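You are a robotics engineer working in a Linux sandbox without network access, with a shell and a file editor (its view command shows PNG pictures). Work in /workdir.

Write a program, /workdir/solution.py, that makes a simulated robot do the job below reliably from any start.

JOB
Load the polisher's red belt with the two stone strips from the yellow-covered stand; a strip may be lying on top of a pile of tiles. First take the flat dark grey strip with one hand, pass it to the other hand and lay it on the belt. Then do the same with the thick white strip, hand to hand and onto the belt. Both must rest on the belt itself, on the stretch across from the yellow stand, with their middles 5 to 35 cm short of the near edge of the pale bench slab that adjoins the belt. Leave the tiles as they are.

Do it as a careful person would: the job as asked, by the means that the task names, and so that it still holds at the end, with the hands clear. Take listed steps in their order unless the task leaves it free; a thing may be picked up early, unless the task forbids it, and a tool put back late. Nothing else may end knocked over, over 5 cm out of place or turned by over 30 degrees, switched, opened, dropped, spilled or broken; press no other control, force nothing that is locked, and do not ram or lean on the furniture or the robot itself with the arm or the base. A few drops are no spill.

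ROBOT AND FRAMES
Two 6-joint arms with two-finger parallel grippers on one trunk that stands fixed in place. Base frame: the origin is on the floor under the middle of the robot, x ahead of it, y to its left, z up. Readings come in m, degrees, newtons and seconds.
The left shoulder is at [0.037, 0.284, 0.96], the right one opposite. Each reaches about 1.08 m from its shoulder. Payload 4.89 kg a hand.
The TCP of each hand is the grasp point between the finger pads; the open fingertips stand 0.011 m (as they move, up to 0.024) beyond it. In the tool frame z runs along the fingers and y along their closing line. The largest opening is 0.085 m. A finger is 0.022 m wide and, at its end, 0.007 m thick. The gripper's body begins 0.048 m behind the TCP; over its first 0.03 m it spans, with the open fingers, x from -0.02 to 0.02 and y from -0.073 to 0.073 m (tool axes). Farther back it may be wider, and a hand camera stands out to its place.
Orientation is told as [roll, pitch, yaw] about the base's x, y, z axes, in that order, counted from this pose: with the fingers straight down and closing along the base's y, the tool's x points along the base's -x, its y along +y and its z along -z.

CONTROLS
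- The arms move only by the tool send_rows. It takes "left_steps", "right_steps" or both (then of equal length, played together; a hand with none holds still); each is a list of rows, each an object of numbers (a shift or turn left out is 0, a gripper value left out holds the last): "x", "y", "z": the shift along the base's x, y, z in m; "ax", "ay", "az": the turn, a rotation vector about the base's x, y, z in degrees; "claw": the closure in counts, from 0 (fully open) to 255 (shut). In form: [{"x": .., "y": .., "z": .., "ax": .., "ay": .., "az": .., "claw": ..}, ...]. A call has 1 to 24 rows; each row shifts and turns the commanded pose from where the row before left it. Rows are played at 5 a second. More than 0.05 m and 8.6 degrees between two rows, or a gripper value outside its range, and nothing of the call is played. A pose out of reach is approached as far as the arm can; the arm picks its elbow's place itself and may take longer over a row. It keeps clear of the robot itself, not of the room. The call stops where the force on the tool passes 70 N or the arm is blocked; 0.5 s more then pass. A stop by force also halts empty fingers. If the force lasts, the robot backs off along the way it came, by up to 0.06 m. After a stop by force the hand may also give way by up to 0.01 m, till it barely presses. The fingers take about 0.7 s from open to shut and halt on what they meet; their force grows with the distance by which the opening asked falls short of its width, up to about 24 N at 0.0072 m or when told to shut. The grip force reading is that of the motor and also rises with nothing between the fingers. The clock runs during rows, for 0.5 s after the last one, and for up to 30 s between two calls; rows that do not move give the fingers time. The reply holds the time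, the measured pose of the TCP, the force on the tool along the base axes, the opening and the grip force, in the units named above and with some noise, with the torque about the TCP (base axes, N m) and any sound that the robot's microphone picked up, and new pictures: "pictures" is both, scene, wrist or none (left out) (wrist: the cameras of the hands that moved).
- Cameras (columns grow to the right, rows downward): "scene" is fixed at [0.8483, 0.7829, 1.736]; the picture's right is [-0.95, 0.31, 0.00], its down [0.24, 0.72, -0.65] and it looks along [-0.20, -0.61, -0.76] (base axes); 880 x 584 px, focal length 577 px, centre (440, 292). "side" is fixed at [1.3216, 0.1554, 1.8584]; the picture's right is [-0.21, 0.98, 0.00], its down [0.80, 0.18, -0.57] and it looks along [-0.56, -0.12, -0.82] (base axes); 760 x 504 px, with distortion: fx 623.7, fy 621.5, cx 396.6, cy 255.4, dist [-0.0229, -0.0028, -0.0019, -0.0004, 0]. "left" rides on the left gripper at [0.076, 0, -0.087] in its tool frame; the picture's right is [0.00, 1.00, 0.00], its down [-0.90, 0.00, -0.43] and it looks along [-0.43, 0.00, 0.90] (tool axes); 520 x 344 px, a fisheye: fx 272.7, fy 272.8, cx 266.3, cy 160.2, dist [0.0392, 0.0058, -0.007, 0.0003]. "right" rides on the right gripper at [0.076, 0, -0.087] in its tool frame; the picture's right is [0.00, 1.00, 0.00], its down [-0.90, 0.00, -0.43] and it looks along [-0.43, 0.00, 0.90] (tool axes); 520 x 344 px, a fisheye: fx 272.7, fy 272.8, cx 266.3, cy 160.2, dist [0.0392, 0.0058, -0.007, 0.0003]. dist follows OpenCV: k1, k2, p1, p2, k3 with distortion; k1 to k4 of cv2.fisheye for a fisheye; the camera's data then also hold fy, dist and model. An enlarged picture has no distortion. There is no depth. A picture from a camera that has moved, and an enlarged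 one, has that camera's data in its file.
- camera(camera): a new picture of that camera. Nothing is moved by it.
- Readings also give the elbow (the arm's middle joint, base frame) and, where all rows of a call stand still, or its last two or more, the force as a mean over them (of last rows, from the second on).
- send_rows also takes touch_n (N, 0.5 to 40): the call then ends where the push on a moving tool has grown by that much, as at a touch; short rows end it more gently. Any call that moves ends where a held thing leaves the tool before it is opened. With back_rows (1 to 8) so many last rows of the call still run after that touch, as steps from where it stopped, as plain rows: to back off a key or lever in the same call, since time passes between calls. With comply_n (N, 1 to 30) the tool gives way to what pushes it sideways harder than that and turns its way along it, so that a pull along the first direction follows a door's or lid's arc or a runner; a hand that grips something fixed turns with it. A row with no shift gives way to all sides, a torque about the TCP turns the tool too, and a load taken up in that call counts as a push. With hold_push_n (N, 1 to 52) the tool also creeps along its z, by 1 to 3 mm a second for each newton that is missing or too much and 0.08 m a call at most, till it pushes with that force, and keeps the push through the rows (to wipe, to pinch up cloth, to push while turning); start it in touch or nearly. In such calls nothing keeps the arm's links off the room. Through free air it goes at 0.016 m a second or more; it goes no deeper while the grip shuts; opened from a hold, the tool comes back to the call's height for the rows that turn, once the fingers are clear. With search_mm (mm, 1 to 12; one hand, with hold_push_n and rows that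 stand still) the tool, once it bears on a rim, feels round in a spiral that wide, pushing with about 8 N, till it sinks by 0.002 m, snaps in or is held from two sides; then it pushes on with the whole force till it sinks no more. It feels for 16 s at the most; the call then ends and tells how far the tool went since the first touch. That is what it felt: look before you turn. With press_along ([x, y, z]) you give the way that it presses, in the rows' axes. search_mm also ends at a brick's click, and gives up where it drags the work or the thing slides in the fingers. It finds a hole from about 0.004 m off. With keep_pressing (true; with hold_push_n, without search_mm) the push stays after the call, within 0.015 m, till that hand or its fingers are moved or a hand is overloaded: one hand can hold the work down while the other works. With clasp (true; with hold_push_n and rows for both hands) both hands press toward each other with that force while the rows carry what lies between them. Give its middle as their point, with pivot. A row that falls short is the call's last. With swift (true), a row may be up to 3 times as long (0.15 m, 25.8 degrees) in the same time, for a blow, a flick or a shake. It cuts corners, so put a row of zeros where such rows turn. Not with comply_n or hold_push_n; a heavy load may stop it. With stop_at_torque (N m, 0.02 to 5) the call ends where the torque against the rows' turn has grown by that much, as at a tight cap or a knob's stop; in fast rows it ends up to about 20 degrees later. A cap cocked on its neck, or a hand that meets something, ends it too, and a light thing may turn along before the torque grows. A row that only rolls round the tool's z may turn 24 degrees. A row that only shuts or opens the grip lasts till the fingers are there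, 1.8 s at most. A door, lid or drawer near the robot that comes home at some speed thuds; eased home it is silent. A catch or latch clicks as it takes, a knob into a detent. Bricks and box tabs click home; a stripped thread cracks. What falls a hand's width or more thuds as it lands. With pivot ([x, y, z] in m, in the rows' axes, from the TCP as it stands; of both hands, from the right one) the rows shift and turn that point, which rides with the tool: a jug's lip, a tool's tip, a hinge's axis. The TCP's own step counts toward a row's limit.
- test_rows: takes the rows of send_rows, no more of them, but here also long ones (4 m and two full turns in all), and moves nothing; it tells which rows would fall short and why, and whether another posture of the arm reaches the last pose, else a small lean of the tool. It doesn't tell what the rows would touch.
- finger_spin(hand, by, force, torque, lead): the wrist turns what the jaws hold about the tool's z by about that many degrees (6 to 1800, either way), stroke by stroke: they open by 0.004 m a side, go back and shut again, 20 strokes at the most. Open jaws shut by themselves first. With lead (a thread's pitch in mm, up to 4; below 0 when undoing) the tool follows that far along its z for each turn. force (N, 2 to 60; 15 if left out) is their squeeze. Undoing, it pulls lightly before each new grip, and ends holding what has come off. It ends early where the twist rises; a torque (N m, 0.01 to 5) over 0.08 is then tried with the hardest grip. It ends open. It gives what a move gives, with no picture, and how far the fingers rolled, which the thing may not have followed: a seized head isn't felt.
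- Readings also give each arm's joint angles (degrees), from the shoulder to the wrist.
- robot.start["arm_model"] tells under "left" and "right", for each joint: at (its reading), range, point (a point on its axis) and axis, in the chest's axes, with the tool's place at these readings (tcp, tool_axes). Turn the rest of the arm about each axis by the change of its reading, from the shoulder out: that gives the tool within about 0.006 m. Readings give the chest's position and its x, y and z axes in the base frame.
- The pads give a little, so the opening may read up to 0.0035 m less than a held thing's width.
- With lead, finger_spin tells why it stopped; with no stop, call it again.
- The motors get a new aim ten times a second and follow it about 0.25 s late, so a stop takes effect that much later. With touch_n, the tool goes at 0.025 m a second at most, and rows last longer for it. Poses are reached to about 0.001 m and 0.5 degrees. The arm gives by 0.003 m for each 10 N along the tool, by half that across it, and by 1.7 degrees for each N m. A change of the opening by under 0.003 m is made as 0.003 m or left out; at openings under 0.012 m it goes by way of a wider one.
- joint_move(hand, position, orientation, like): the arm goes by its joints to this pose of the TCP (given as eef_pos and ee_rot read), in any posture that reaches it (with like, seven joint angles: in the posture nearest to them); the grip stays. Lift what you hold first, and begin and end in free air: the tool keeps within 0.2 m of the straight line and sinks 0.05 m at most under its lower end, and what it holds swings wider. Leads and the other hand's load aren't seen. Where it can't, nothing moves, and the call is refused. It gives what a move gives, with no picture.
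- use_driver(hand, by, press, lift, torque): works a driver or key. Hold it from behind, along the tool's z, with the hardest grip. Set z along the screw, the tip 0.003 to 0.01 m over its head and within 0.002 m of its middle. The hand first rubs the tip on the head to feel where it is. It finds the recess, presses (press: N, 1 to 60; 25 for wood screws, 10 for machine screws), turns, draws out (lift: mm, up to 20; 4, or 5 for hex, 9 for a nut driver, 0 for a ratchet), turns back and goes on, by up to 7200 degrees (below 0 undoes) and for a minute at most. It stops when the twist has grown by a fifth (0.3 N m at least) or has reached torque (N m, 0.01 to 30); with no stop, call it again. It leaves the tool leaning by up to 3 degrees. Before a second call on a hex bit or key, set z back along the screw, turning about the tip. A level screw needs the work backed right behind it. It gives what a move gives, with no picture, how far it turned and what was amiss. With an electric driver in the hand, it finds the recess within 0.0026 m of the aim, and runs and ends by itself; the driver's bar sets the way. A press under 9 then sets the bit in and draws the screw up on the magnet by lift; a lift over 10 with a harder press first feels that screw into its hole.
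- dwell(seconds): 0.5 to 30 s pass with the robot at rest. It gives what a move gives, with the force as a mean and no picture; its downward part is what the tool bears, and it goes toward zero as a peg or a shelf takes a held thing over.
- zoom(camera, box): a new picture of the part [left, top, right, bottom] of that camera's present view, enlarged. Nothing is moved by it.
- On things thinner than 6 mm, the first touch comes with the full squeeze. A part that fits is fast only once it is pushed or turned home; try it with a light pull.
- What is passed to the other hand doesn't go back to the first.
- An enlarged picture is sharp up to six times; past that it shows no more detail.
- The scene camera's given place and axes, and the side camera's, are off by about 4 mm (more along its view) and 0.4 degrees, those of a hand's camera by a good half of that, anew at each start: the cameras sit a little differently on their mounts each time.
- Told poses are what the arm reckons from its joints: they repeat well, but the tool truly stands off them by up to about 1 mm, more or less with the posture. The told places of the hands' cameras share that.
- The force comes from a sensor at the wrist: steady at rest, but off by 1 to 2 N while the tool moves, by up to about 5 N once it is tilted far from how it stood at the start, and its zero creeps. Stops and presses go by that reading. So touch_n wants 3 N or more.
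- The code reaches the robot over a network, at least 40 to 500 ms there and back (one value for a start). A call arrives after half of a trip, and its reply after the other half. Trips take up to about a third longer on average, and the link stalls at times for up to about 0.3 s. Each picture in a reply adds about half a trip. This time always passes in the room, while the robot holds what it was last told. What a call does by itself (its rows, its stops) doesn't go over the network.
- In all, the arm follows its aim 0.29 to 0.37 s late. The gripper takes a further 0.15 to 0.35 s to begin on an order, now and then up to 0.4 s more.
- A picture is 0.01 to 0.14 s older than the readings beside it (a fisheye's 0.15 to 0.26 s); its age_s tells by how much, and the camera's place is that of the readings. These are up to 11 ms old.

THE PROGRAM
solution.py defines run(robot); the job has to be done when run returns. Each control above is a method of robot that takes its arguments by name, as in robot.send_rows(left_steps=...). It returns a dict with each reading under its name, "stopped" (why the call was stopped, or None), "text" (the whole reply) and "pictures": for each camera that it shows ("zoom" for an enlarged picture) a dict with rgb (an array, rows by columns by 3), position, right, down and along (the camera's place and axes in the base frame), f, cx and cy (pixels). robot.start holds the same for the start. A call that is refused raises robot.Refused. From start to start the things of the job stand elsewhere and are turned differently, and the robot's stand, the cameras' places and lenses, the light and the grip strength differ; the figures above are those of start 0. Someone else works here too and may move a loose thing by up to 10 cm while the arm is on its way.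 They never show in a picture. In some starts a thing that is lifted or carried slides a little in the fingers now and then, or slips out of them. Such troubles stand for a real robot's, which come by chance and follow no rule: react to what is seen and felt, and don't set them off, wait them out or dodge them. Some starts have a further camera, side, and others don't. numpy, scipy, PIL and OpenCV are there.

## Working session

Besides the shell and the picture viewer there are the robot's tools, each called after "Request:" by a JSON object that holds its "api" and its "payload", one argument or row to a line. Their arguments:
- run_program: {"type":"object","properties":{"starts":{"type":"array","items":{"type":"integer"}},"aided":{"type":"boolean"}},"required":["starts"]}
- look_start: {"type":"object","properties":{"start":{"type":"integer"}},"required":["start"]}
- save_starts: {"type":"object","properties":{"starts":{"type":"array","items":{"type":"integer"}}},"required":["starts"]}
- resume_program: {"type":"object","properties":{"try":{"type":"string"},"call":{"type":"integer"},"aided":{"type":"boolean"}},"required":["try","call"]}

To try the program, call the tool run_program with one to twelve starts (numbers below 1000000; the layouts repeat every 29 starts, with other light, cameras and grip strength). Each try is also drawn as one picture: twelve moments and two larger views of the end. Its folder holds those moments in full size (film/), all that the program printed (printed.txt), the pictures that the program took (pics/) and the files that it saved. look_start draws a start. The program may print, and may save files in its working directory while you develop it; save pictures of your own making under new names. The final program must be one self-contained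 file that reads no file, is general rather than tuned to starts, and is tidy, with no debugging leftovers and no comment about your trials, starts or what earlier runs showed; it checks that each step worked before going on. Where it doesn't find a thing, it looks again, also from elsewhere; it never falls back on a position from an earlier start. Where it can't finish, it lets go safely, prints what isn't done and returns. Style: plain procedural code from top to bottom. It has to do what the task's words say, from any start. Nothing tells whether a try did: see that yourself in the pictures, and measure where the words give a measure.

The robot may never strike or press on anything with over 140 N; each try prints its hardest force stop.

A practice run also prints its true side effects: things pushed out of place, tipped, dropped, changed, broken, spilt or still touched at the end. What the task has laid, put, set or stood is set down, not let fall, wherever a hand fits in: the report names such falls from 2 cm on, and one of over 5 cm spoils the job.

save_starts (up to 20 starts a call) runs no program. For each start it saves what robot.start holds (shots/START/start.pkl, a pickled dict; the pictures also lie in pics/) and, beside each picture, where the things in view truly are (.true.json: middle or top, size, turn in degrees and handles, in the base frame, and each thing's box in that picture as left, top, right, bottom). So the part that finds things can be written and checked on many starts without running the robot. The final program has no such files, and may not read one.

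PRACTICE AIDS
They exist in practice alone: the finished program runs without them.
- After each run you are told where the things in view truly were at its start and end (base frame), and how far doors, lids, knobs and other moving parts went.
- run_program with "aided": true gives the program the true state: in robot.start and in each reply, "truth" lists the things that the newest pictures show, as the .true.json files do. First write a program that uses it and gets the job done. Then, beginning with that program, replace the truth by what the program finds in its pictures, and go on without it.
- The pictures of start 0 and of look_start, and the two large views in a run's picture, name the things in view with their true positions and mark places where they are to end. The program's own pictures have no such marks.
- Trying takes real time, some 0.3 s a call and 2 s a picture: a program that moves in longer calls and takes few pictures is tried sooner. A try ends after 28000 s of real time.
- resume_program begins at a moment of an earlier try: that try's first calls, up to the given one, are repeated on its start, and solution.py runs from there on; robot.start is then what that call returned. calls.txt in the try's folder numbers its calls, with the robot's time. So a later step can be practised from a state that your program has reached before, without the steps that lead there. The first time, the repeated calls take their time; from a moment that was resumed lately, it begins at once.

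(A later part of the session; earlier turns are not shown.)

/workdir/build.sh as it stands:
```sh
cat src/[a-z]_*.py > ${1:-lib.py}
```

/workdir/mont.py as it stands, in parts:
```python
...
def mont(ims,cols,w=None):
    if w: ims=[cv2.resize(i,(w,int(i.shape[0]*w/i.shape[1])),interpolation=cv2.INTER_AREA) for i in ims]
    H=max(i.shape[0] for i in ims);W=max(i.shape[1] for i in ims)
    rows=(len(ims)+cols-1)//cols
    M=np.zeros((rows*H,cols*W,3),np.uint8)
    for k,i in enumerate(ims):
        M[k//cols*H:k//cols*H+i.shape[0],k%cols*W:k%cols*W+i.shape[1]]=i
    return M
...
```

```bash
cd /workdir && sed -n 305,580p solution.py
```

```text
    seen, score = refine([view], strip, pose, False)
    return seen if score > 0.52 and same_place(seen, pose, 0.01, 4) else None


def held_pose(before, after, strip, expected):
    """How a strip sits in the fingers, from two pictures of one place, without it and with it; None if not seen."""
    change = after["colour"] - before["colour"]
    change = np.sqrt(((change - np.nanmedian(change, (0, 1))) ** 2).mean(-1, keepdims=True))
    views = [dict(after, colour=(change / (change + 0.12)).repeat(3, -1))]
    # A strip can only sink and droop in the fingers.
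    wide = np.arange(-8, 9) * 0.008, [0], np.arange(-15, 1) * 0.002, [0], np.arange(-20, 1) * 1.5
    narrow = np.arange(-4, 5) * 0.002, [0], np.arange(-3, 4) * 0.001, [0], np.arange(-2, 3) * 0.5
    pose, _ = best_nearby(views, strip, expected, wide, 0.004)
    pose, score = best_nearby(views, strip, pose, narrow, 0.0025)
    pose[[2, 4]] = np.minimum(pose, expected)[[2, 4]]
    return pose if score > 0.35 else None


# ---------------------------------------------------------------- finding the belt, the slab and the stand

def best_level(views, layer, centre, radius, levels):
    """The height at which the patches of a colour cover each other best in the pictures."""
    def agreement(level):
        grid = plane(np.array([*centre[:2], level]), 0, radius, radius, radius / 100)
        layers = np.array([sample(view, layer, grid) for view in views])
        count, total = np.isfinite(layers).sum(0), np.nansum(layers, 0)
        return (total ** 2 - np.nansum(layers ** 2, 0)).sum() / ((total * (count - 1)).sum() + 1)
    return float(max(levels, key=agreement))


def largest_patch(views, layer, centre, radius, bridge):
    """Points of the largest patch of a colour at the height of `centre`; gaps of `bridge` cm don't part it."""
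    grid = plane(centre, 0, radius, radius, 0.01)
    covered = mean_seen([sample(view, layer, grid) for view in views], least=min(2, len(views))) > 0.6
    covered &= np.linalg.norm(grid - centre, axis=-1) < radius
    labels = ndimage.label(ndimage.binary_dilation(covered, iterations=bridge // 2))[0] * covered
    sizes = np.bincount(labels.ravel(), minlength=2)[1:]
    return grid[labels == np.argmax(sizes) + 1] if sizes.max() > 100 else None


def long_axis(points):
    """Heading of the length of a patch, pointing away from the robot."""
    middle = points.mean(0)
    axis = np.linalg.svd(points - middle, full_matrices=False)[2][0]
    axis *= np.sign(axis[:2] @ middle[:2])
    return np.degrees(np.arctan2(axis[1], axis[0]))


def rough_layout(views):
    """Patches of the belt and of the stand, or None."""
    centre = UP * best_level(views, "red", np.zeros(3), 1.25, np.arange(0.6, 1.05, 0.01))
    belt = largest_patch(views, "red", centre, 1.25, 4)
    stand = largest_patch(views, "yellow", centre, 1.25, 20)
    return None if belt is None or stand is None else (belt, stand)


def fit_belt(views, centre, yaw):
    """A point on the centre line of the belt's top and the belt's heading, or None."""
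    level = best_level(views, "red", centre, 0.25, centre[2] + np.arange(-0.04, 0.04, 0.002))
    grid = plane(np.array([*centre[:2], level]), yaw, 0.25, 0.12, 0.002)
    red = mean_seen([sample(view, "red", grid) for view in views]) > 0.5
    widths = red.sum(0)
    whole = (abs(widths - np.percentile(widths, 70)) <= 1.5) & (widths > 40)
    if whole.sum() < 100:
        return None
    middles = (grid * red[..., None]).sum(0)[whole] / widths[whole, None]
    return middles.mean(0), long_axis(middles)


def slab_edge(views, start, yaw, toward):
    """How far along the belt from `start` the dark floor beside it gives way to the pale slab, or None."""
    cell, span = 0.005, 20
    band = plane(start + 0.22 * toward - 0.03 * UP, yaw, 0.7, 0.04, cell)
    kernel = np.repeat([1.0, -1.0], span) / span
    profiles = [mean_seen(sample(view, "colour", band).min(-1)) for view in views]
    steps = np.nan_to_num(mean_seen([np.convolve(profile, kernel, "same") for profile in profiles], least=2))
    distances = (band.mean(0) - start) @ heading(yaw)
    steps[(distances < 0) | (distances > 0.6)] = 0
    return distances[np.argmax(steps)] if steps.max() > 0.25 else None


def obstacle_points(views, area, base, top):
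    """Points of whatever may stand on the stand: a line of sight that ends on yellow passes through free air."""
    centre, radius = cv2.minEnclosingCircle(area)
    grid = plane(np.array([*centre, base]), 0, radius, radius, 0.007)
    solid = inside(area, grid) > 0
    points = [np.empty((0, 3))]
    for rise in np.arange(0.012, top - base, 0.01):
        layer = grid + UP * rise
        solid &= np.nan_to_num([sample(view, "yellow", layer) for view in views]).max(0) < 0.9
        solid = ndimage.binary_opening(solid, np.ones((6, 6)))
        points.append(layer[solid])
    return np.vstack(points)


# ---------------------------------------------------------------- moving and looking

def unwound(hand, pose):
    """The same pose with its yaw within half a turn of the arm's bearing, so that the wrist never winds up."""
    bearing = np.degrees(np.arctan2(pose[1] - SIDE[hand] * SHOULDER_Y, pose[0]))
    return np.array([*pose[:3], bearing + wrap(pose[3] - bearing), pose[4]])


def hand_pose(hand):
    place, axes = read_pose(latest, hand)
    return unwound(hand, [*place, *np.degrees([np.arctan2(-axes[0, 1], axes[1, 1]), np.arcsin(-axes[2, 0])])])


def holds(hand):
    """Whether something keeps fingers apart that were told to shut."""
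    return told_to_shut[hand] and latest[hand + "_opening"] > 0.008


def poses_between(start, goal, step, turn):
    count = max(np.linalg.norm(goal[:3] - start[:3]) / step, np.linalg.norm(goal[3:] - start[3:]) / turn, 1)
    return np.linspace(start, goal, int(np.ceil(count)) + 1)[1:]


def rows_along(hand, path, step, turn):
    """Rows that take a hand from where it is through the poses of a path."""
    place, axes = read_pose(latest, hand)
    rows, last = [], hand_pose(hand)
    for goal in path:
        for last in poses_between(last, unwound(hand, goal), step, turn):
            rotation = Rotation.from_matrix(tool_axes(last) @ axes.T).as_rotvec(degrees=True)
            rows.append(dict(zip(("x", "y", "z", "ax", "ay", "az"), map(float, [*(last[:3] - place), *rotation]))))
            place, axes = last[:3], tool_axes(last)
    return rows


def reachable(robot, hand, path):
    return "every row is in reach" in robot.test_rows(**{hand + "_steps": rows_along(hand, path, 0.2, 45)})["text"]


def move(robot, hand, goal, step=0.04, touch=None):
    """Take a hand straight to a pose. False if it ends short: out of reach, or at a touch where one is asked for."""
    options = {"touch_n": touch} if touch else {}
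    for _ in range(8):
        rows = rows_along(hand, [goal], step, 7)
        latest.update(robot.send_rows(**{hand + "_steps": rows[:24]}, **options))
        stopped = latest["stopped"]
        if stopped and "left the tool" in stopped:
            # The emptied fingers shut, which tells the caller of the loss.
            latest.update(robot.dwell(seconds=1))
        elif stopped and not touch:
            raise Unfinished(f"the {hand} arm was {stopped}")
        if (stopped and touch) or (not stopped and len(rows) <= 24):
            break
    return not stopped and np.linalg.norm(hand_pose(hand)[:3] - goal[:3]) < 0.006


def travel(robot, hand, path, step=0.04):
    for pose in path:
        if not move(robot, hand, pose, step):
            raise Unfinished(f"the {hand} hand cannot reach {np.round(pose[:3], 2)}")


def set_opening(robot, hand, opening):
    """Bring the fingers to a width; at 0 they grip."""
    claw = int(round(255 * (1 - opening / FULL_OPENING)))
    told_to_shut[hand] = opening == 0
    for _ in range(3):
        latest.update(robot.send_rows(**{hand + "_steps": [{"claw": claw}] + [{}] * 4}))
        if not latest["stopped"] and latest[hand + "_opening"] > opening - 0.004:
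            return
    raise Unfinished(f"the {hand} fingers do not move as told")


def glare(picture):
    """The share of a picture that is washed out to white."""
    return (np.mean(picture["rgb"], -1) > 230).mean()


def look(robot, hand, avoid_glare=False):
    """A view from a hand's camera, once the arm is at rest. Against glare it may be of the middle part, enlarged."""
    latest.update(robot.dwell(seconds=0.5))
    picture = robot.camera(camera=hand)["pictures"][hand]
    rows, columns, _ = np.shape(picture["rgb"])
    middle = [(columns - rows) // 2, 0, (columns + rows) // 2, rows]
    for _ in range(2):
        if avoid_glare and glare(picture) > 0.07:
            picture = min(picture, robot.zoom(camera=hand, box=middle)["pictures"]["zoom"], key=glare)
    return make_view(picture, latest)


def look_from(robot, hand, poses, avoid_glare=False):
    """Views from several poses, or from as near to them as the arm gets."""
    views = []
    for pose in poses:
        move(robot, hand, pose)
        views.append(look(robot, hand, avoid_glare))
    return views


def poses_about(point, yaw, offsets, height, lean):
    """Hand poses at one height, set off from a point along a heading and across it."""
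    return [np.array([*(point + a * heading(yaw) + b * heading(yaw + 90))[:2], height, yaw, lean]) for a, b in offsets]


def park(robot, room, hand):
    travel(robot, hand, [np.array([0.42, 0.42 * SIDE[hand], room["cruise"], 0, 0])])


# ---------------------------------------------------------------- planning

def grip_pose(strip, pose, offset, lean, depth=0.0):
    """The hand's pose on a strip: `offset` short of its middle, the fingertips `depth` under its underside."""
    _, width, thickness = strip["size"]
    rise = tip_drop(width, lean) - thickness / 2 - depth
    return np.array([*(pose[:3] + strip_axes(pose) @ [-offset, 0, rise]), pose[3], lean + pose[4]])


def reversed_pose(pose):
    """The same strip, taken from its other end."""
    return np.array([*pose[:3], pose[3] + 180, -pose[4]])


def clearance(strip, pose, path, obstacles):
    """The least gap to the obstacles, up to 25 mm: of the open hand along a path, and of the strip as it rises."""
    top, aside, above, grip = path
    hand = hand_points(strip["size"][1] + 0.025) @ tool_axes(grip).T
    rising = np.vstack([poses_between(top, aside, 0.025, 7), poses_between(aside, above, 0.025, 7)])
    stations = np.vstack([rising, poses_between(above, grip, 0.025, 7)])
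    points = [hand + station[:3] for station in stations]
    points += [strip_points(strip, pose) + (station - grip)[:3] for station in rising]
    return min(obstacles.query(np.vstack(points), distance_upper_bound=0.025)[0].min(), 0.025)


def plan_pick(robot, hand, strip, pose, area, obstacles, top, blocked):
    """The way down to a lying strip: from which end, how far from its middle, leaning how much, past what side.

    The best way has room for the hand and doesn't swing the strip out past the rim of the area that it lies in.
    """
    obstacles = cKDTree(obstacles)
    shifts = [np.zeros(3)] + [size * heading(yaw) for size in (0.03, 0.07) for yaw in range(0, 360, 45)]
    plans = []
    for end, offset, lean, shift in itertools.product((pose, reversed_pose(pose)), strip["grip_offsets"],
                                                      (LEAN, 26, 34), shifts):
        grip = unwound(hand, grip_pose(strip, end, offset, lean))
        above = shifted(grip, UP * (strip["size"][2] + 0.05))
        aside = shifted(above, shift)
        path = [shifted(aside, UP * (top - aside[2])), aside, above, grip]
        cost = 100 * offset + 0.2 * lean + 20 * np.linalg.norm(shift) + abs(grip[3] + 90 * SIDE[hand]) / 180
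        cost += 300 * max(min(inset(area, pose), 0.045) - inset(area, shifted(pose, shift)), 0)
        cost += 10 * sum(np.linalg.norm(grip[:3] - other[:3]) < 0.025 for other in blocked)
        cost += np.interp(clearance(strip, pose, path, obstacles), [0, 0.018, 0.025], [45, 3, 0])
        plans.append((cost, {"pose": end, "offset": offset, "lean": lean, "path": path}))
    for _, plan in sorted(plans, key=lambda entry: entry[0]):
        if reachable(robot, hand, plan["path"]):
            return plan
    raise Unfinished(f"the {strip['name']} is out of reach")


def belt_area(room):
    """The outline of the belt's top up to the slab."""
    return np.float32([(room["edge"] + a * heading(room["yaw"]) + b * room["toward"])[:2]
                       for a, b in ((-0.68, -0.043), (0.05, -0.043), (0.05, 0.043), (-0.68, 0.043))])


def belt_place(room, strip, short):
    """A strip's pose in its lane, its middle `short` of the slab's edge."""
    middle = room["edge"] - short * heading(room["yaw"]) + strip["lane"] * room["toward"] + UP * strip["size"][2] / 2
    return np.array([*middle, room["yaw"], 0])


def plan_laying(robot, room, strip):
    """The way down to a strip's place on the belt, as near the middle of the stretch as the arm reaches."""
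    for short in (0.21, 0.24, 0.27, 0.30):
        grip = grip_pose(strip, belt_place(room, strip, short), TAKER_OFFSET, LEAN, TAKER_DEPTH)
        path = [shifted(grip, 0.12 * UP), shifted(grip, 0.045 * UP), grip]
        if reachable(robot, room["taker"], [shifted(pose, 0.01 * heading(room["yaw"])) for pose in path]):
            return path
    raise Unfinished("the stretch of the belt is out of reach")


def short_of_slab(room, pose):
```

```bash
cd /workdir && ls runs/037_start4006/pics | grep png | tr '\n' ' '; cat mont.py
```

```text
000_left.png 000_right.png 000_scene.png 000_side.png 003_left.png 007_right.png 010_right.png 014_right.png 021_left.png 025_left.png 028_left.png 032_left.png 044_left.png 061_left.png 065_left.png 068_left.png 072_left.png 083_left.png 096_right.png 100_right.png 115_left.png 118_left.png 121_left.png 125_left.png 135_left.png 147_right.png 151_right.png 165_left.png 168_left.png 171_left.png 174_left.png 178_left.png 181_left.png 184_left.png 187_left.png 197_left.png 207_left.png 210_left.png 213_left.png 216_left.png 225_left.png 237_right.png 241_right.png 260_right.png 263_right.png 268_left.png 271_left.png 274_left.png 277_left.png 285_left.png 297_right.png 301_right.png 311_right.png 323_right.png 326_right.png import pickle,sys,cv2,numpy as np
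def load(s): return pickle.load(open(f'shots/{s}/start.pkl','rb'))
def mont(ims,cols,w=None):
    if w: ims=[cv2.resize(i,(w,int(i.shape[0]*w/i.shape[1])),interpolation=cv2.INTER_AREA) for i in ims]
    H=max(i.shape[0] for i in ims);W=max(i.shape[1] for i in ims)
    rows=(len(ims)+cols-1)//cols
    M=np.zeros((rows*H,cols*W,3),np.uint8)
    for k,i in enumerate(ims):
        M[k//cols*H:k//cols*H+i.shape[0],k%cols*W:k%cols*W+i.shape[1]]=i
    return M
if __name__=='__main__':
    cam=sys.argv[1];ss=[int(x) for x in sys.argv[2].split(',')]
    ims=[]
    for s in ss:
        i=load(s)['pictures'][cam]['rgb'][:,:,::-1].copy()
        cv2.putText(i,str(s),(5,30),0,1,(0,255,0),2);ims.append(i)
    cv2.imwrite(sys.argv[3],mont(ims,int(sys.argv[4]),int(sys.argv[5])))
```

```bash
cd /workdir && python3 -c "
import cv2
from mont import mont
n='044_left 061_left 083_left 100_right 115_left 135_left 151_right 165_left 178_left 197_left 207_left 225_left 241_right 260_right 326_right'.split()
ims=[]
for k in n:
    i=cv2.imread(f'runs/037_start4006/pics/{k}.png');cv2.putText(i,k,(5,30),0,1,(0,255,0),2);ims.append(i)
cv2.imwrite('/tmp/m.png',mont(ims,3,520))
"
```

```text
(no output)
```

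View /tmp/m.png

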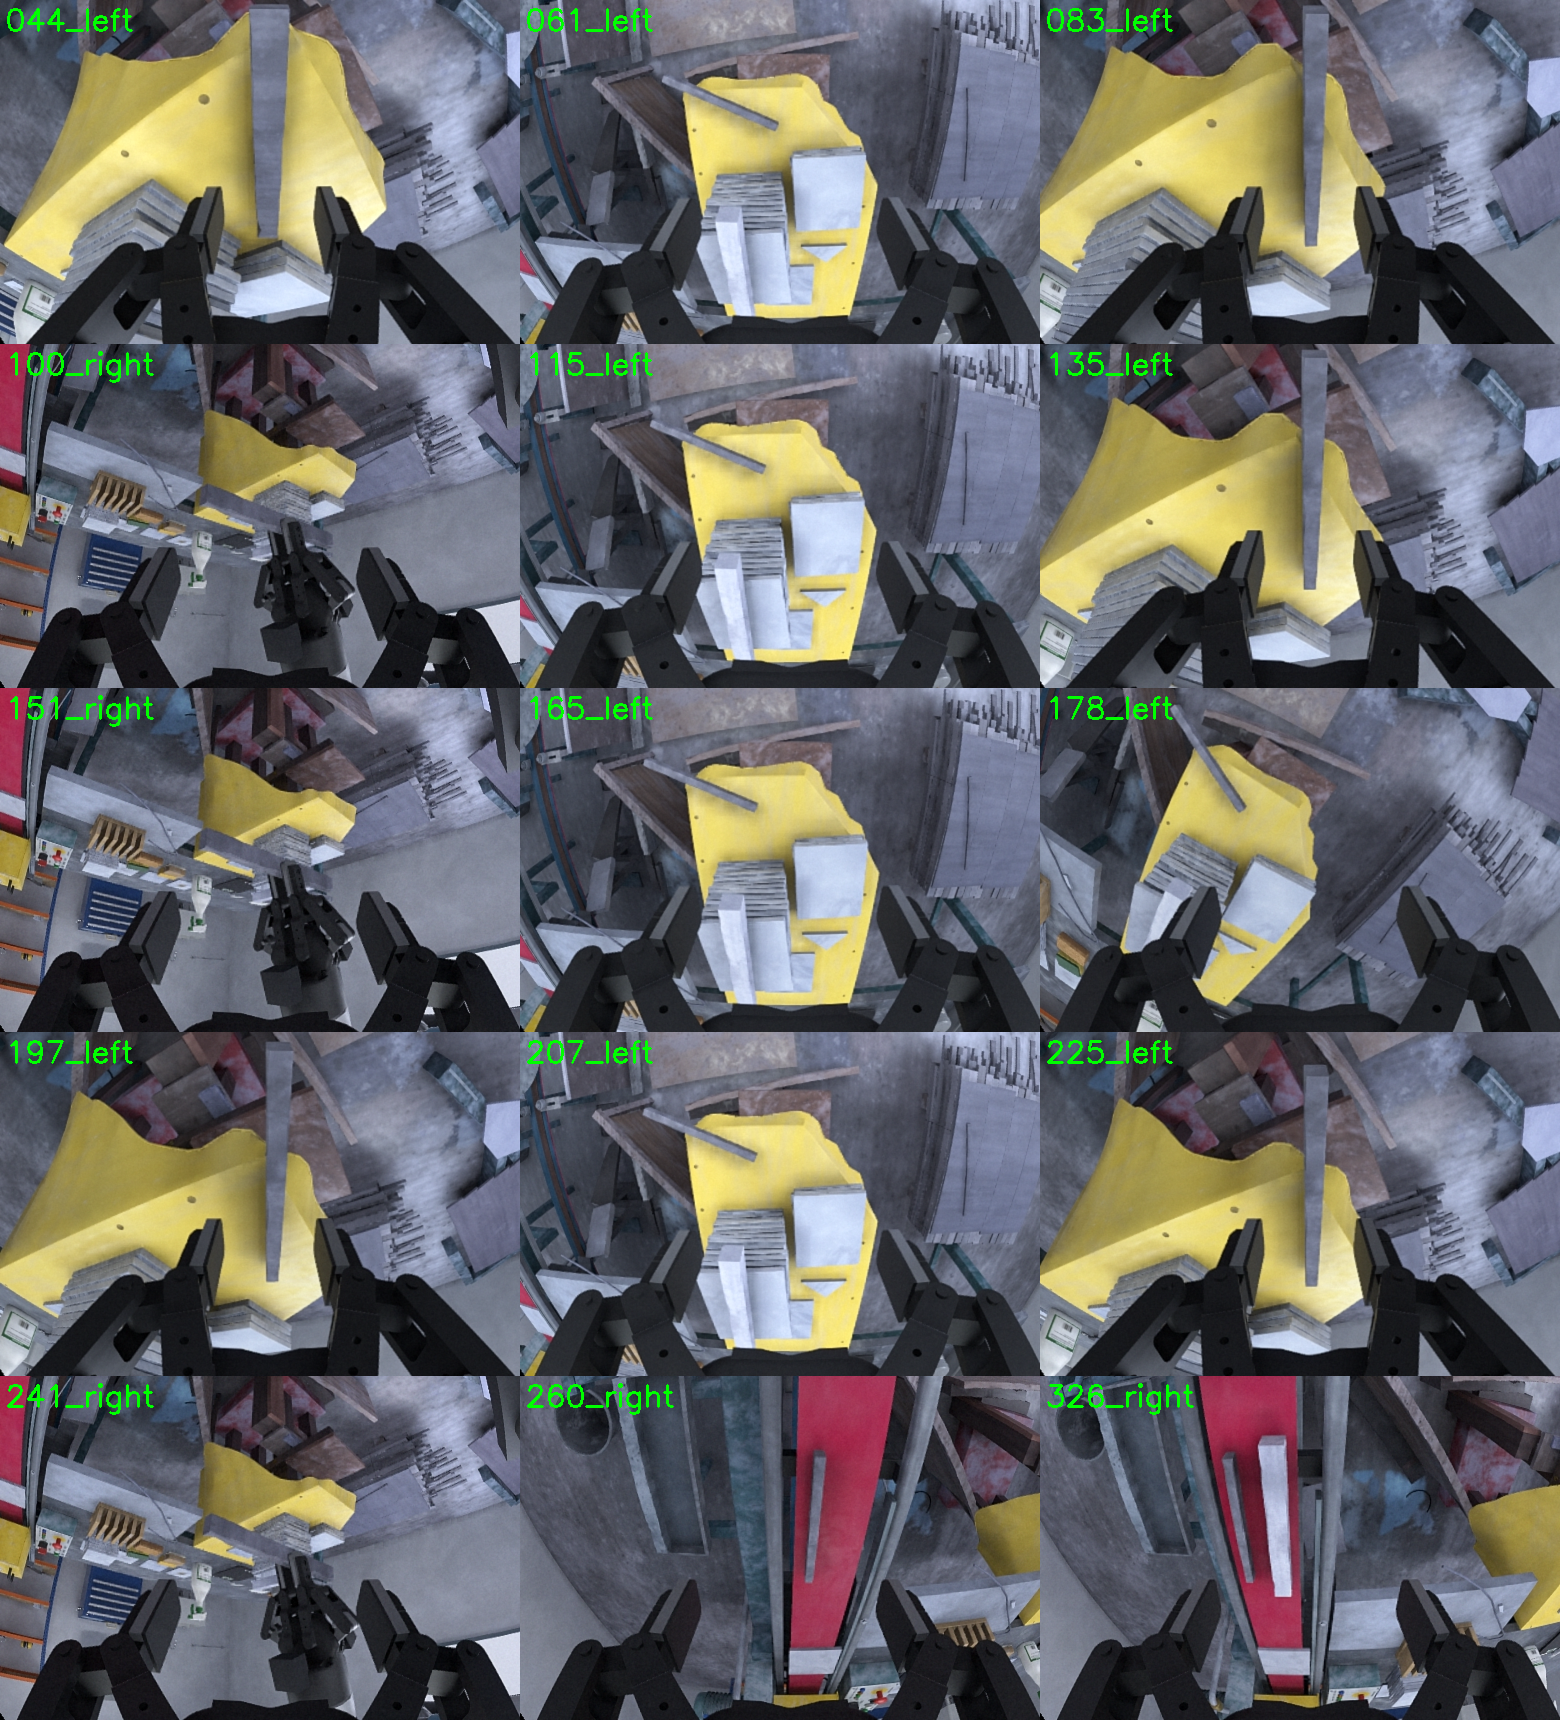

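```bash
cd /workdir && for s in 4008 4012; do echo == $s; sed -n 28,175p runs/037_start$s/calls.txt | awk '{printf "%s:%s:%s ", $1,$2,substr($4,1,2)}'; echo; ls runs/037_start$s/pics | grep png | tr '\n' ' '; echo; done; cat dev.sh; cat dbg.py; cat faults.py
```

```text
== 4008
28:41.1:te 29:44.6:se 30:47.2:se 31:57.5:se 32:59.1:se 33:61.4:se 34:62.7:dw 35:62.9:ca 36:64.2:se 37:68.9:se 38:70.5:se 39:71.8:se 40:75.3:se 41:77.9:se 42:81.5:se 43:82.7:dw 44:82.9:ca 45:85.0:se 46:86.3:dw 47:86.5:ca 48:88.4:se 49:89.7:dw 50:89.9:ca 51:91.8:se 52:93.0:dw 53:93.2:ca 54:102.8:te 55:106.4:se 56:108.9:se 57:119.2:se 58:120.9:se 59:122.0:se 60:123.3:dw 61:123.5:ca 62:124.8:se 63:130.3:se 64:131.5:se 65:134.1:se 66:135.8:se 67:136.9:se 68:140.4:se 69:142.8:se 70:144.7:se 71:145.9:dw 72:146.2:ca 73:152.0:se 74:153.4:se 75:154.6:dw 76:154.9:ca 77:157.6:se 78:160.2:se 79:163.9:se 80:166.2:se 81:168.6:se 82:170.6:se 83:174.3:se 84:178.7:se 85:180.2:se 86:184.5:se 87:186.8:se 88:188.3:se 89:190.1:se 90:191.8:se 91:194.7:se 92:196.1:se 93:197.3:dw 94:197.6:ca 95:199.3:se 96:200.6:dw 97:200.8:ca 98:203.6:se 99:206.0:se 100:207.3:dw 101:207.5:ca 102:209.7:se 103:211.0:dw 104:211.3:ca 105:213.2:se 106:214.5:dw 107:214.7:ca 108:216.6:se 109:217.8:dw 110:218.0:ca 111:221.9:te 112:223.8:se 113:226.3:se 114:230.0:se 115:231.2:se 116:232.4:dw 117:232.6:ca 118:233.9:se 119:239.6:se 120:241.7:se 121:242.8:se 122:245.3:se 123:247.1:se 124:248.2:se 125:249.9:se 126:253.1:se 127:255.0:se 128:256.2:dw 129:256.5:ca 130:261.1:se 131:262.4:dw 132:262.6:ca 133:265.4:se 134:267.9:se 135:271.6:se 136:274.2:se 137:276.7:se 138:278.6:se 139:282.3:se 140:287.0:se 141:288.3:dw 142:288.5:ca 143:290.2:se 144:291.7:se 145:296.1:se 146:299.4:se 147:300.9:se 148:302.7:se 149:304.4:se 150:307.2:se 151:308.5:se 152:309.8:dw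 153:310.0:ca 154:311.9:se 155:313.2:dw 156:313.4:ca 157:316.5:se 
000_left.png 000_right.png 000_scene.png 000_side.png 003_left.png 007_right.png 010_right.png 014_right.png 021_left.png 024_left.png 028_left.png 032_left.png 044_left.png 056_left.png 059_left.png 063_left.png 067_left.png 078_left.png 091_right.png 096_right.png 118_right.png 122_right.png 126_left.png 129_left.png 133_left.png 136_left.png 144_left.png 158_right.png 161_right.png 173_right.png 185_right.png 188_right.png 
== 4012
28:45.2:te 29:48.9:se 30:52.5:se 31:62.7:se 32:64.1:se 33:65.4:se 34:66.7:dw 35:67.0:ca 36:68.4:se 37:74.2:se 38:75.4:se 39:78.1:se 40:80.7:se 41:82.6:se 42:83.9:se 43:87.7:se 44:90.3:se 45:94.0:se 46:95.3:dw 47:95.6:ca 48:98.8:se 49:100.1:dw 50:100.4:ca 51:103.4:se 52:104.8:dw 53:105.2:ca 54:107.3:se 55:108.6:dw 56:108.9:ca 57:119.7:te 58:123.5:se 59:126.0:se 60:136.4:se 61:137.8:se 62:138.9:se 63:140.3:dw 64:140.7:ca 65:142.2:se 66:147.8:se 67:149.0:se 68:151.9:se 69:154.0:se 70:155.2:se 71:158.9:se 72:161.7:se 73:163.7:se 74:165.1:dw 75:165.4:ca 76:171.8:se 77:173.2:se 78:174.5:dw 79:174.8:ca 80:177.8:se 81:180.4:se 82:184.4:se 83:186.9:se 84:189.3:se 85:191.2:se 86:195.0:se 87:199.8:se 88:201.4:se 89:205.7:se 90:208.2:se 91:209.6:se 92:211.5:se 93:213.2:se 94:216.0:se 95:217.4:se 96:218.8:dw 97:219.1:ca 98:221.0:se 99:222.3:dw 100:222.7:ca 101:225.6:se 102:229.1:se 103:230.4:dw 104:230.7:ca 105:233.0:se 106:234.4:dw 107:234.7:ca 108:236.7:se 109:238.0:dw 110:238.4:ca 111:241.3:se 112:242.7:dw 113:243.0:ca 114:246.6:te 115:248.7:se 116:251.1:se 117:254.2:se 118:255.5:se 119:256.9:dw 120:257.2:ca 121:258.6:se 122:264.4:se 123:266.8:se 124:268.0:se 125:270.6:se 126:272.7:se 127:273.9:se 128:275.6:se 129:279.0:se 130:281.0:se 131:282.4:dw 132:282.7:ca 133:287.5:se 134:288.9:dw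 135:289.2:ca 136:292.1:se 137:294.7:se 138:298.5:se 139:301.2:se 140:303.8:se 141:305.9:se 142:309.7:se 143:315.0:se 144:316.3:dw 145:316.7:ca 146:318.6:se 147:320.2:se 148:324.6:se 149:328.0:se 150:329.4:se 151:331.2:se 152:333.1:se 153:336.0:se 154:337.4:se 155:338.7:dw 156:339.1:ca 157:340.9:se 158:342.2:dw 159:342.6:ca 160:346.0:se 
000_left.png 000_right.png 000_scene.png 000_side.png 003_left.png 007_right.png 010_right.png 014_right.png 021_left.png 025_left.png 028_left.png 032_left.png 043_left.png 060_left.png 064_left.png 067_left.png 071_left.png 082_left.png 095_right.png 100_right.png 122_right.png 125_right.png 130_left.png 133_left.png 136_left.png 140_left.png 148_left.png 162_right.png 165_right.png 177_right.png 189_right.png 192_right.png 
sh build.sh; cat lib.py dbg.py > solution.py; python -c "import solution"


# ---- DEBUG ONLY
import pickle, time, traceback
_LOG=[];_TXT=[];_T={}
def _say(*a): _TXT.append(('%6.1f '%latest.get('t',0))+' '.join(map(str,a)))
np.set_printoptions(precision=3,suppress=True,linewidth=200)
_NAME={'dark grey strip':'broken stone strip','white strip':'stone strip'}
def _err(strip,p):
    if p is None: return 'None'
    t=_T.get(_NAME[strip['name']])
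    if not t: return str(np.round(p,3))
    d=(p[:3]-t['centre'])@strip_axes(p)*1000
    return '%s err %.1f %.1f %.1f yaw %.1f tilt %s'%(np.round(p,3),*d,wrap(p[3]-t['yaw'],180),t['tilt'])
class _Proxy:
    def __init__(s,r): s._r=r;s.start=r.start;s.Refused=r.Refused
    def __getattr__(s,n):
        f=getattr(s._r,n)
        def g(**k):
            r=f(**k)
            for t in r.get('truth') or []: _T[t['name']]=t
            if r.get('stopped'): _say('  STOP',n,r['stopped'].split('; the commanded')[0].replace('the force on the tool changed by as much as was asked','touch')[:200],[ (h,r[h+'_eef_pos'],r[h+'_ft_force']) for h in SIDE if h+'_steps' in k])
            for l in r['text'].split('\n'):
                if not l.startswith(('t:','left','right','chest','pictures','every row')) and 'as much as was asked' not in l and n not in('camera','zoom'): _say('  TEXT',n,l[:200])
            if r.get('pictures'):
                tags=[x.name for x in traceback.extract_stack() if x.name in _TAGS]
                _LOG.append(dict(tag='/'.join(tags),pics=r['pictures'],truth=r.get('truth'),read={a:b for a,b in latest.items() if a not in('pictures','truth','text','arm_model')}))
            return r
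        return g
_TAGS=('find_room','measure_belt','search_stand','pick_up','hand_over','search_belt','check_belt','load')
def _wrap(name,fmt):
    f=globals()[name]
    def g(*a,**k):
        t=time.process_time();r=f(*a,**k);_say(name,fmt(a,r),'(%.1fs)'%(time.process_time()-t));return r
    globals()[name]=g
def _score(v,s,p): return '' if p is None else 'score %.2f'%outline_score(v,s,p[None],0.002)[0]
_S=[0];_bn=best_nearby
def best_nearby(*a):
    r=_bn(*a);_S[0]=r[1];return r
_wrap('find_strip',lambda a,r:a[1]['name'][:5]+' '+_err(a[1],r)+' '+_score(a[0],a[1],r))
_wrap('still_there',lambda a,r:a[1]['name'][:5]+' '+_err(a[1],r)+' '+_score([a[0]],a[1],r if r is not None else a[2]))
_wrap('held_pose',lambda a,r:a[2]['name'][:5]+' '+_err(a[2],r)+' score %.2f'%_S[0])
_wrap('plan_pick',lambda a,r:'off %.3f lean %d grip %s shift %s clear %.3f'%(r['offset'],r['lean'],np.round(r['path'][3],3),np.round((r['path'][1]-r['path'][2])[:2],2),clearance(a[2],a[3],r['path'],cKDTree(a[5]))))
_wrap('plan_laying',lambda a,r:str(np.round(r[-1],3)))
_wrap('measure_belt',lambda a,r:'edge %s yaw %.1f'%(np.round(a[1]['edge'],3),a[1]['yaw']))
_wrap('update_stand',lambda a,r:'near %s n %d'%(np.round(near_end(a[0]['stand'],a[0]['yaw']),3),len(a[0]['stand'])))
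_wrap('set_opening',lambda a,r:'%s %.3f -> %s %s at %s'%(a[1],a[2],latest[a[1]+'_opening'],latest[a[1]+'_finger_force'],np.round(hand_pose(a[1]),3)))
_wrap('grip_lying',lambda a,r:'planned %s'%np.round(a[3],3))
_wrap('pick_up',lambda a,r:str(r))
_wrap('hand_over',lambda a,r:str(r))
_wrap('strip_to_mend',lambda a,r:str(r and r['name']))
_run=run
def run(robot):
    for t in robot.start.get('truth') or []: _T[t['name']]=t
    _LOG.append(dict(tag='start',pics=robot.start['pictures'],truth=robot.start.get('truth'),read={a:b for a,b in robot.start.items() if a not in('pictures','truth','text')}))
    try: _run(_Proxy(robot))
    finally: pickle.dump(_LOG,open('log.pkl','wb'));open('log.txt','w').write('\n'.join(_TXT)+'\n')

# ---- FAULT INJECTION, PRACTICE ONLY
_FAULTS={(0.4977, 0.2589, 1.194): 'white_slip', (0.5036, 0.246, 1.1527): 'white_slip', (0.4975, 0.2593, 1.1956): 'taker_slip_white', (0.5065, 0.2405, 1.1831): 'taker_slip_dark', (0.5328, 0.1745, 1.155): 'taker_slip_white', (0.4548, 0.1351, 1.1988): 'misplace_white', (0.5421, 0.1463, 1.1355): 'misplace_dark', (0.5191, 0.211, 1.2136): 'bad_hold_dark', (0.5267, 0.192, 1.1693): 'bad_hold_white', (0.4968, 0.2596, 1.1346): 'fail_giver', (0.4993, 0.2551, 1.2161): 'fail_both', (0.515, 0.2211, 1.1472): 'fail_taker'}
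_F=[None]
def _fire(name):
    if _F[0]==name:
        _F[0]=None;_say('FAULT',name);return True
def _drop(robot,hand):
    set_opening(robot,hand,latest[hand+'_opening']+0.006);set_opening(robot,hand,0)
_gl=grip_lying
def grip_lying(robot,hand,strip,grip,blocked):
    if _fire('bad_hold_'+strip['name'].split()[0]): grip=shifted(grip,0.035*heading(grip[3]))
    _gl(robot,hand,strip,grip,blocked)
    if strip is WHITE and holds(hand):
        for n,h in(('white_slip',0.035),('white_slip_hi',0.06)):
            if _fire(n): move(robot,hand,shifted(hand_pose(hand),h*UP));_drop(robot,hand)
_sd=set_down
def set_down(robot,hand,strip,path,*a):
    n=strip['name'].split()[0]
    if hand=='right' and _fire('taker_slip_'+n):
        travel(robot,hand,path[:-1],0.03);_drop(robot,hand)
    if hand=='right' and _fire('misplace_'+n):
        path=[p+([0.02,0.012,0,10,0] if n=='dark' else [-0.15,0,0,4,0]) for p in path]
    return _sd(robot,hand,strip,path,*a)
_so=set_opening
def set_opening(robot,hand,opening):
    _so(robot,hand,opening)
    if hand=='right' and holds('left') and not holds('right') and _fire('fail_giver'): raise Unfinished('fault')
    if holds('left') and holds('right') and _fire('fail_both'): raise Unfinished('fault')
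    if holds('right') and not holds('left') and _fire('fail_taker'): raise Unfinished('fault')
_run2=run
def run(robot):
    k=min(_FAULTS,key=lambda k:np.linalg.norm(np.array(k)-robot.start['left_eef_pos']))
    _F[0]=_FAULTS[k];print('practice fault:',_F[0]);_run2(robot)
```

```bash
cd /workdir && python3 -c "
import cv2
from mont import mont
n=[(4008,'021_left'),(4008,'044_left'),(4008,'056_left'),(4008,'078_left'),(4012,'021_left'),(4012,'043_left'),(4012,'060_left'),(4012,'082_left')]
ims=[]
for s,k in n:
    i=cv2.imread(f'runs/037_start{s}/pics/{k}.png');cv2.putText(i,f'{s} {k}',(5,30),0,1,(0,255,0),2);ims.append(i)
cv2.imwrite('/tmp/m.png',mont(ims,4,420))
"; sh dev.sh
```

```text
(no output)
```

View /tmp/m.png

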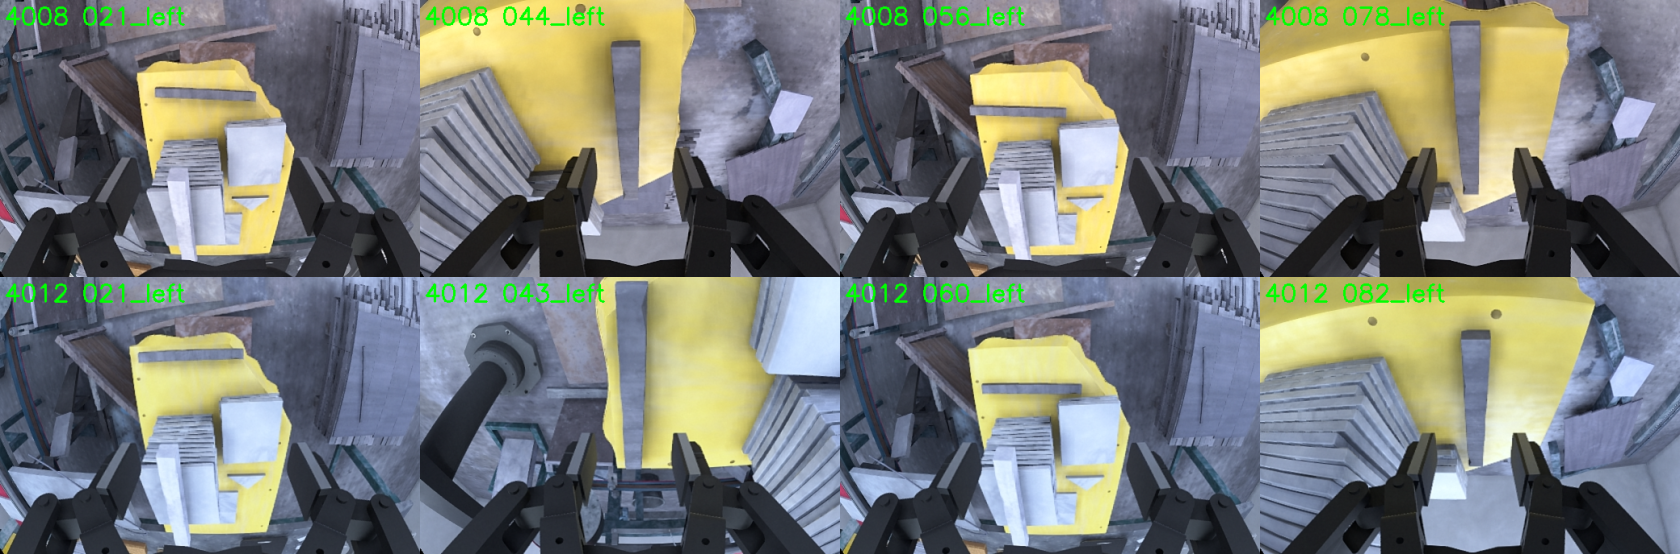

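Request:
{"api": "run_program", "payload": {
  "starts": [4006,4008,4012,3002,3003],
  "aided": true
}}

```text
start 4006: the program ran to its end; ended at 257 s after 130 calls; force stops 0; side effects: none; picture: runs/038_start4006/film.png
truly, at the start (base frame, m): broken stone strip middle [0.699, 0.38, 0.806], turned 58.0 degrees; start of the belt top [0.8, -0.406, 0.83], turned -90.0 degrees; stone strip middle [0.869, 0.415, 0.984], turned 0.0 degrees
truly, at the end (base frame, m): broken stone strip middle [0.821, -0.44, 0.836], turned 180.0 degrees; start of the belt top [0.8, -0.406, 0.83], turned -90.0 degrees; stone strip middle [0.816, -0.39, 0.845], turned 180.0 degrees
truly, parts that move: far guide roller turns from 0 (shut) to 360 (open) degrees: 0 at the start, 0 to 0 on the way, 0 at the end; near guide roller turns from 0 (shut) to 360 (open) degrees: 0 at the start, 0 to 0 on the way, 0 at the end
Both strips lie on the belt.

start 4008: the program ran to its end; ended at 260 s after 131 calls; force stops 0; side effects: none; picture: runs/038_start4008/film.png
truly, at the start (base frame, m): broken stone strip middle [0.688, 0.448, 0.806], turned 87.0 degrees; start of the belt top [0.8, -0.406, 0.83], turned -90.0 degrees; stone strip middle [0.869, 0.415, 0.984], turned 0.0 degrees
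truly, at the end (base frame, m): broken stone strip middle [0.823, -0.443, 0.836], turned 180.0 degrees; start of the belt top [0.8, -0.406, 0.83], turned -90.0 degrees; stone strip middle [0.821, -0.393, 0.845], turned 180.0 degrees
truly, parts that move: far guide roller turns from 0 (shut) to 360 (open) degrees: 0 at the start, 0 to 0 on the way, 0 at the end; near guide roller turns from 0 (shut) to 360 (open) degrees: 0 at the start, 0 to 0 on the way, 0 at the end
Both strips lie on the belt.

start 4012: the program ran to its end; ended at 266 s after 130 calls; force stops 0; side effects: none; picture: runs/038_start4012/film.png
truly, at the start (base frame, m): broken stone strip middle [0.712, 0.431, 0.806], turned 91.0 degrees; start of the belt top [0.85, -0.406, 0.83], turned -90.0 degrees; stone strip middle [0.919, 0.415, 0.984], turned 0.0 degrees
truly, at the end (base frame, m): broken stone strip middle [0.871, -0.444, 0.836], turned 0.0 degrees; start of the belt top [0.85, -0.406, 0.83], turned -90.0 degrees; stone strip middle [0.873, -0.394, 0.845], turned -180.0 degrees
truly, parts that move: far guide roller turns from 0 (shut) to 360 (open) degrees: 0 at the start, 0 to 0 on the way, 0 at the end; near guide roller turns from 0 (shut) to 360 (open) degrees: 0 at the start, 0 to 0 on the way, 0 at the end
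Both strips lie on the belt.

start 3002: the program ran to its end; ended at 237 s after 131 calls; force stops 0; side effects: none; picture: runs/038_start3002/film.png
truly, at the start (base frame, m): broken stone strip middle [0.739, 0.333, 0.806], turned -86.0 degrees; start of the belt top [0.85, -0.456, 0.83], turned -90.0 degrees; stone strip middle [0.919, 0.365, 0.984], turned 0.0 degrees
truly, at the end (base frame, m): broken stone strip middle [0.876, -0.491, 0.836], turned 0.0 degrees; start of the belt top [0.85, -0.456, 0.83], turned -90.0 degrees; stone strip middle [0.873, -0.442, 0.845], turned -180.0 degrees
truly, parts that move: far guide roller turns from 0 (shut) to 360 (open) degrees: 0 at the start, 0 to 0 on the way, 0 at the end; near guide roller turns from 0 (shut) to 360 (open) degrees: 0 at the start, 0 to 0 on the way, 0 at the end
Both strips lie on the belt.

start 3003: the program ran to its end; ended at 247 s after 136 calls; force stops 0; side effects: none; picture: runs/038_start3003/film.png
truly, at the start (base frame, m): broken stone strip middle [0.192, 0.713, 0.806], turned -37.0 degrees; start of the belt top [0.853, 0.208, 0.83], turned -45.0 degrees; stone strip middle [0.321, 0.837, 0.984], turned 45.0 degrees; raw tile middle [0.316, 0.841, 0.964], turned -40.0 degrees; raw tile middle [0.323, 0.846, 0.954], turned -42.0 degrees; raw tile middle [0.319, 0.845, 0.944], turned -43.0 degrees; raw tile middle [0.316, 0.844, 0.934], turned -42.0 degrees; raw tile middle [0.314, 0.842, 0.924], turned -43.0 degrees; raw tile middle [0.322, 0.848, 0.914], turned -43.0 degrees; raw tile middle [0.322, 0.844, 0.904], turned -42.0 degrees; raw tile middle [0.319, 0.84, 0.894], turned -44.0 degrees; raw tile middle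 [0.318, 0.839, 0.884], turned -42.0 degrees; raw tile middle [0.324, 0.846, 0.874], turned -41.0 degrees; raw tile middle [0.32, 0.844, 0.864], turned -40.0 degrees; raw tile middle [0.318, 0.843, 0.854], turned -41.0 degrees; raw tile middle [0.316, 0.839, 0.845], turned -41.0 degrees
truly, at the end (base frame, m): broken stone strip middle [0.848, 0.155, 0.836], turned 45.0 degrees; start of the belt top [0.853, 0.208, 0.83], turned -45.0 degrees; stone strip middle [0.81, 0.186, 0.845], turned -135.0 degrees
truly, parts that move: near guide roller turns from 0 (shut) to 360 (open) degrees: 0 at the start, 0 to 0 on the way, 0 at the end; tail drum turns from 0 (shut) to 360 (open) degrees: 0 at the start, 0 to 0 on the way, 0 at the end
Both strips lie on the belt.
```

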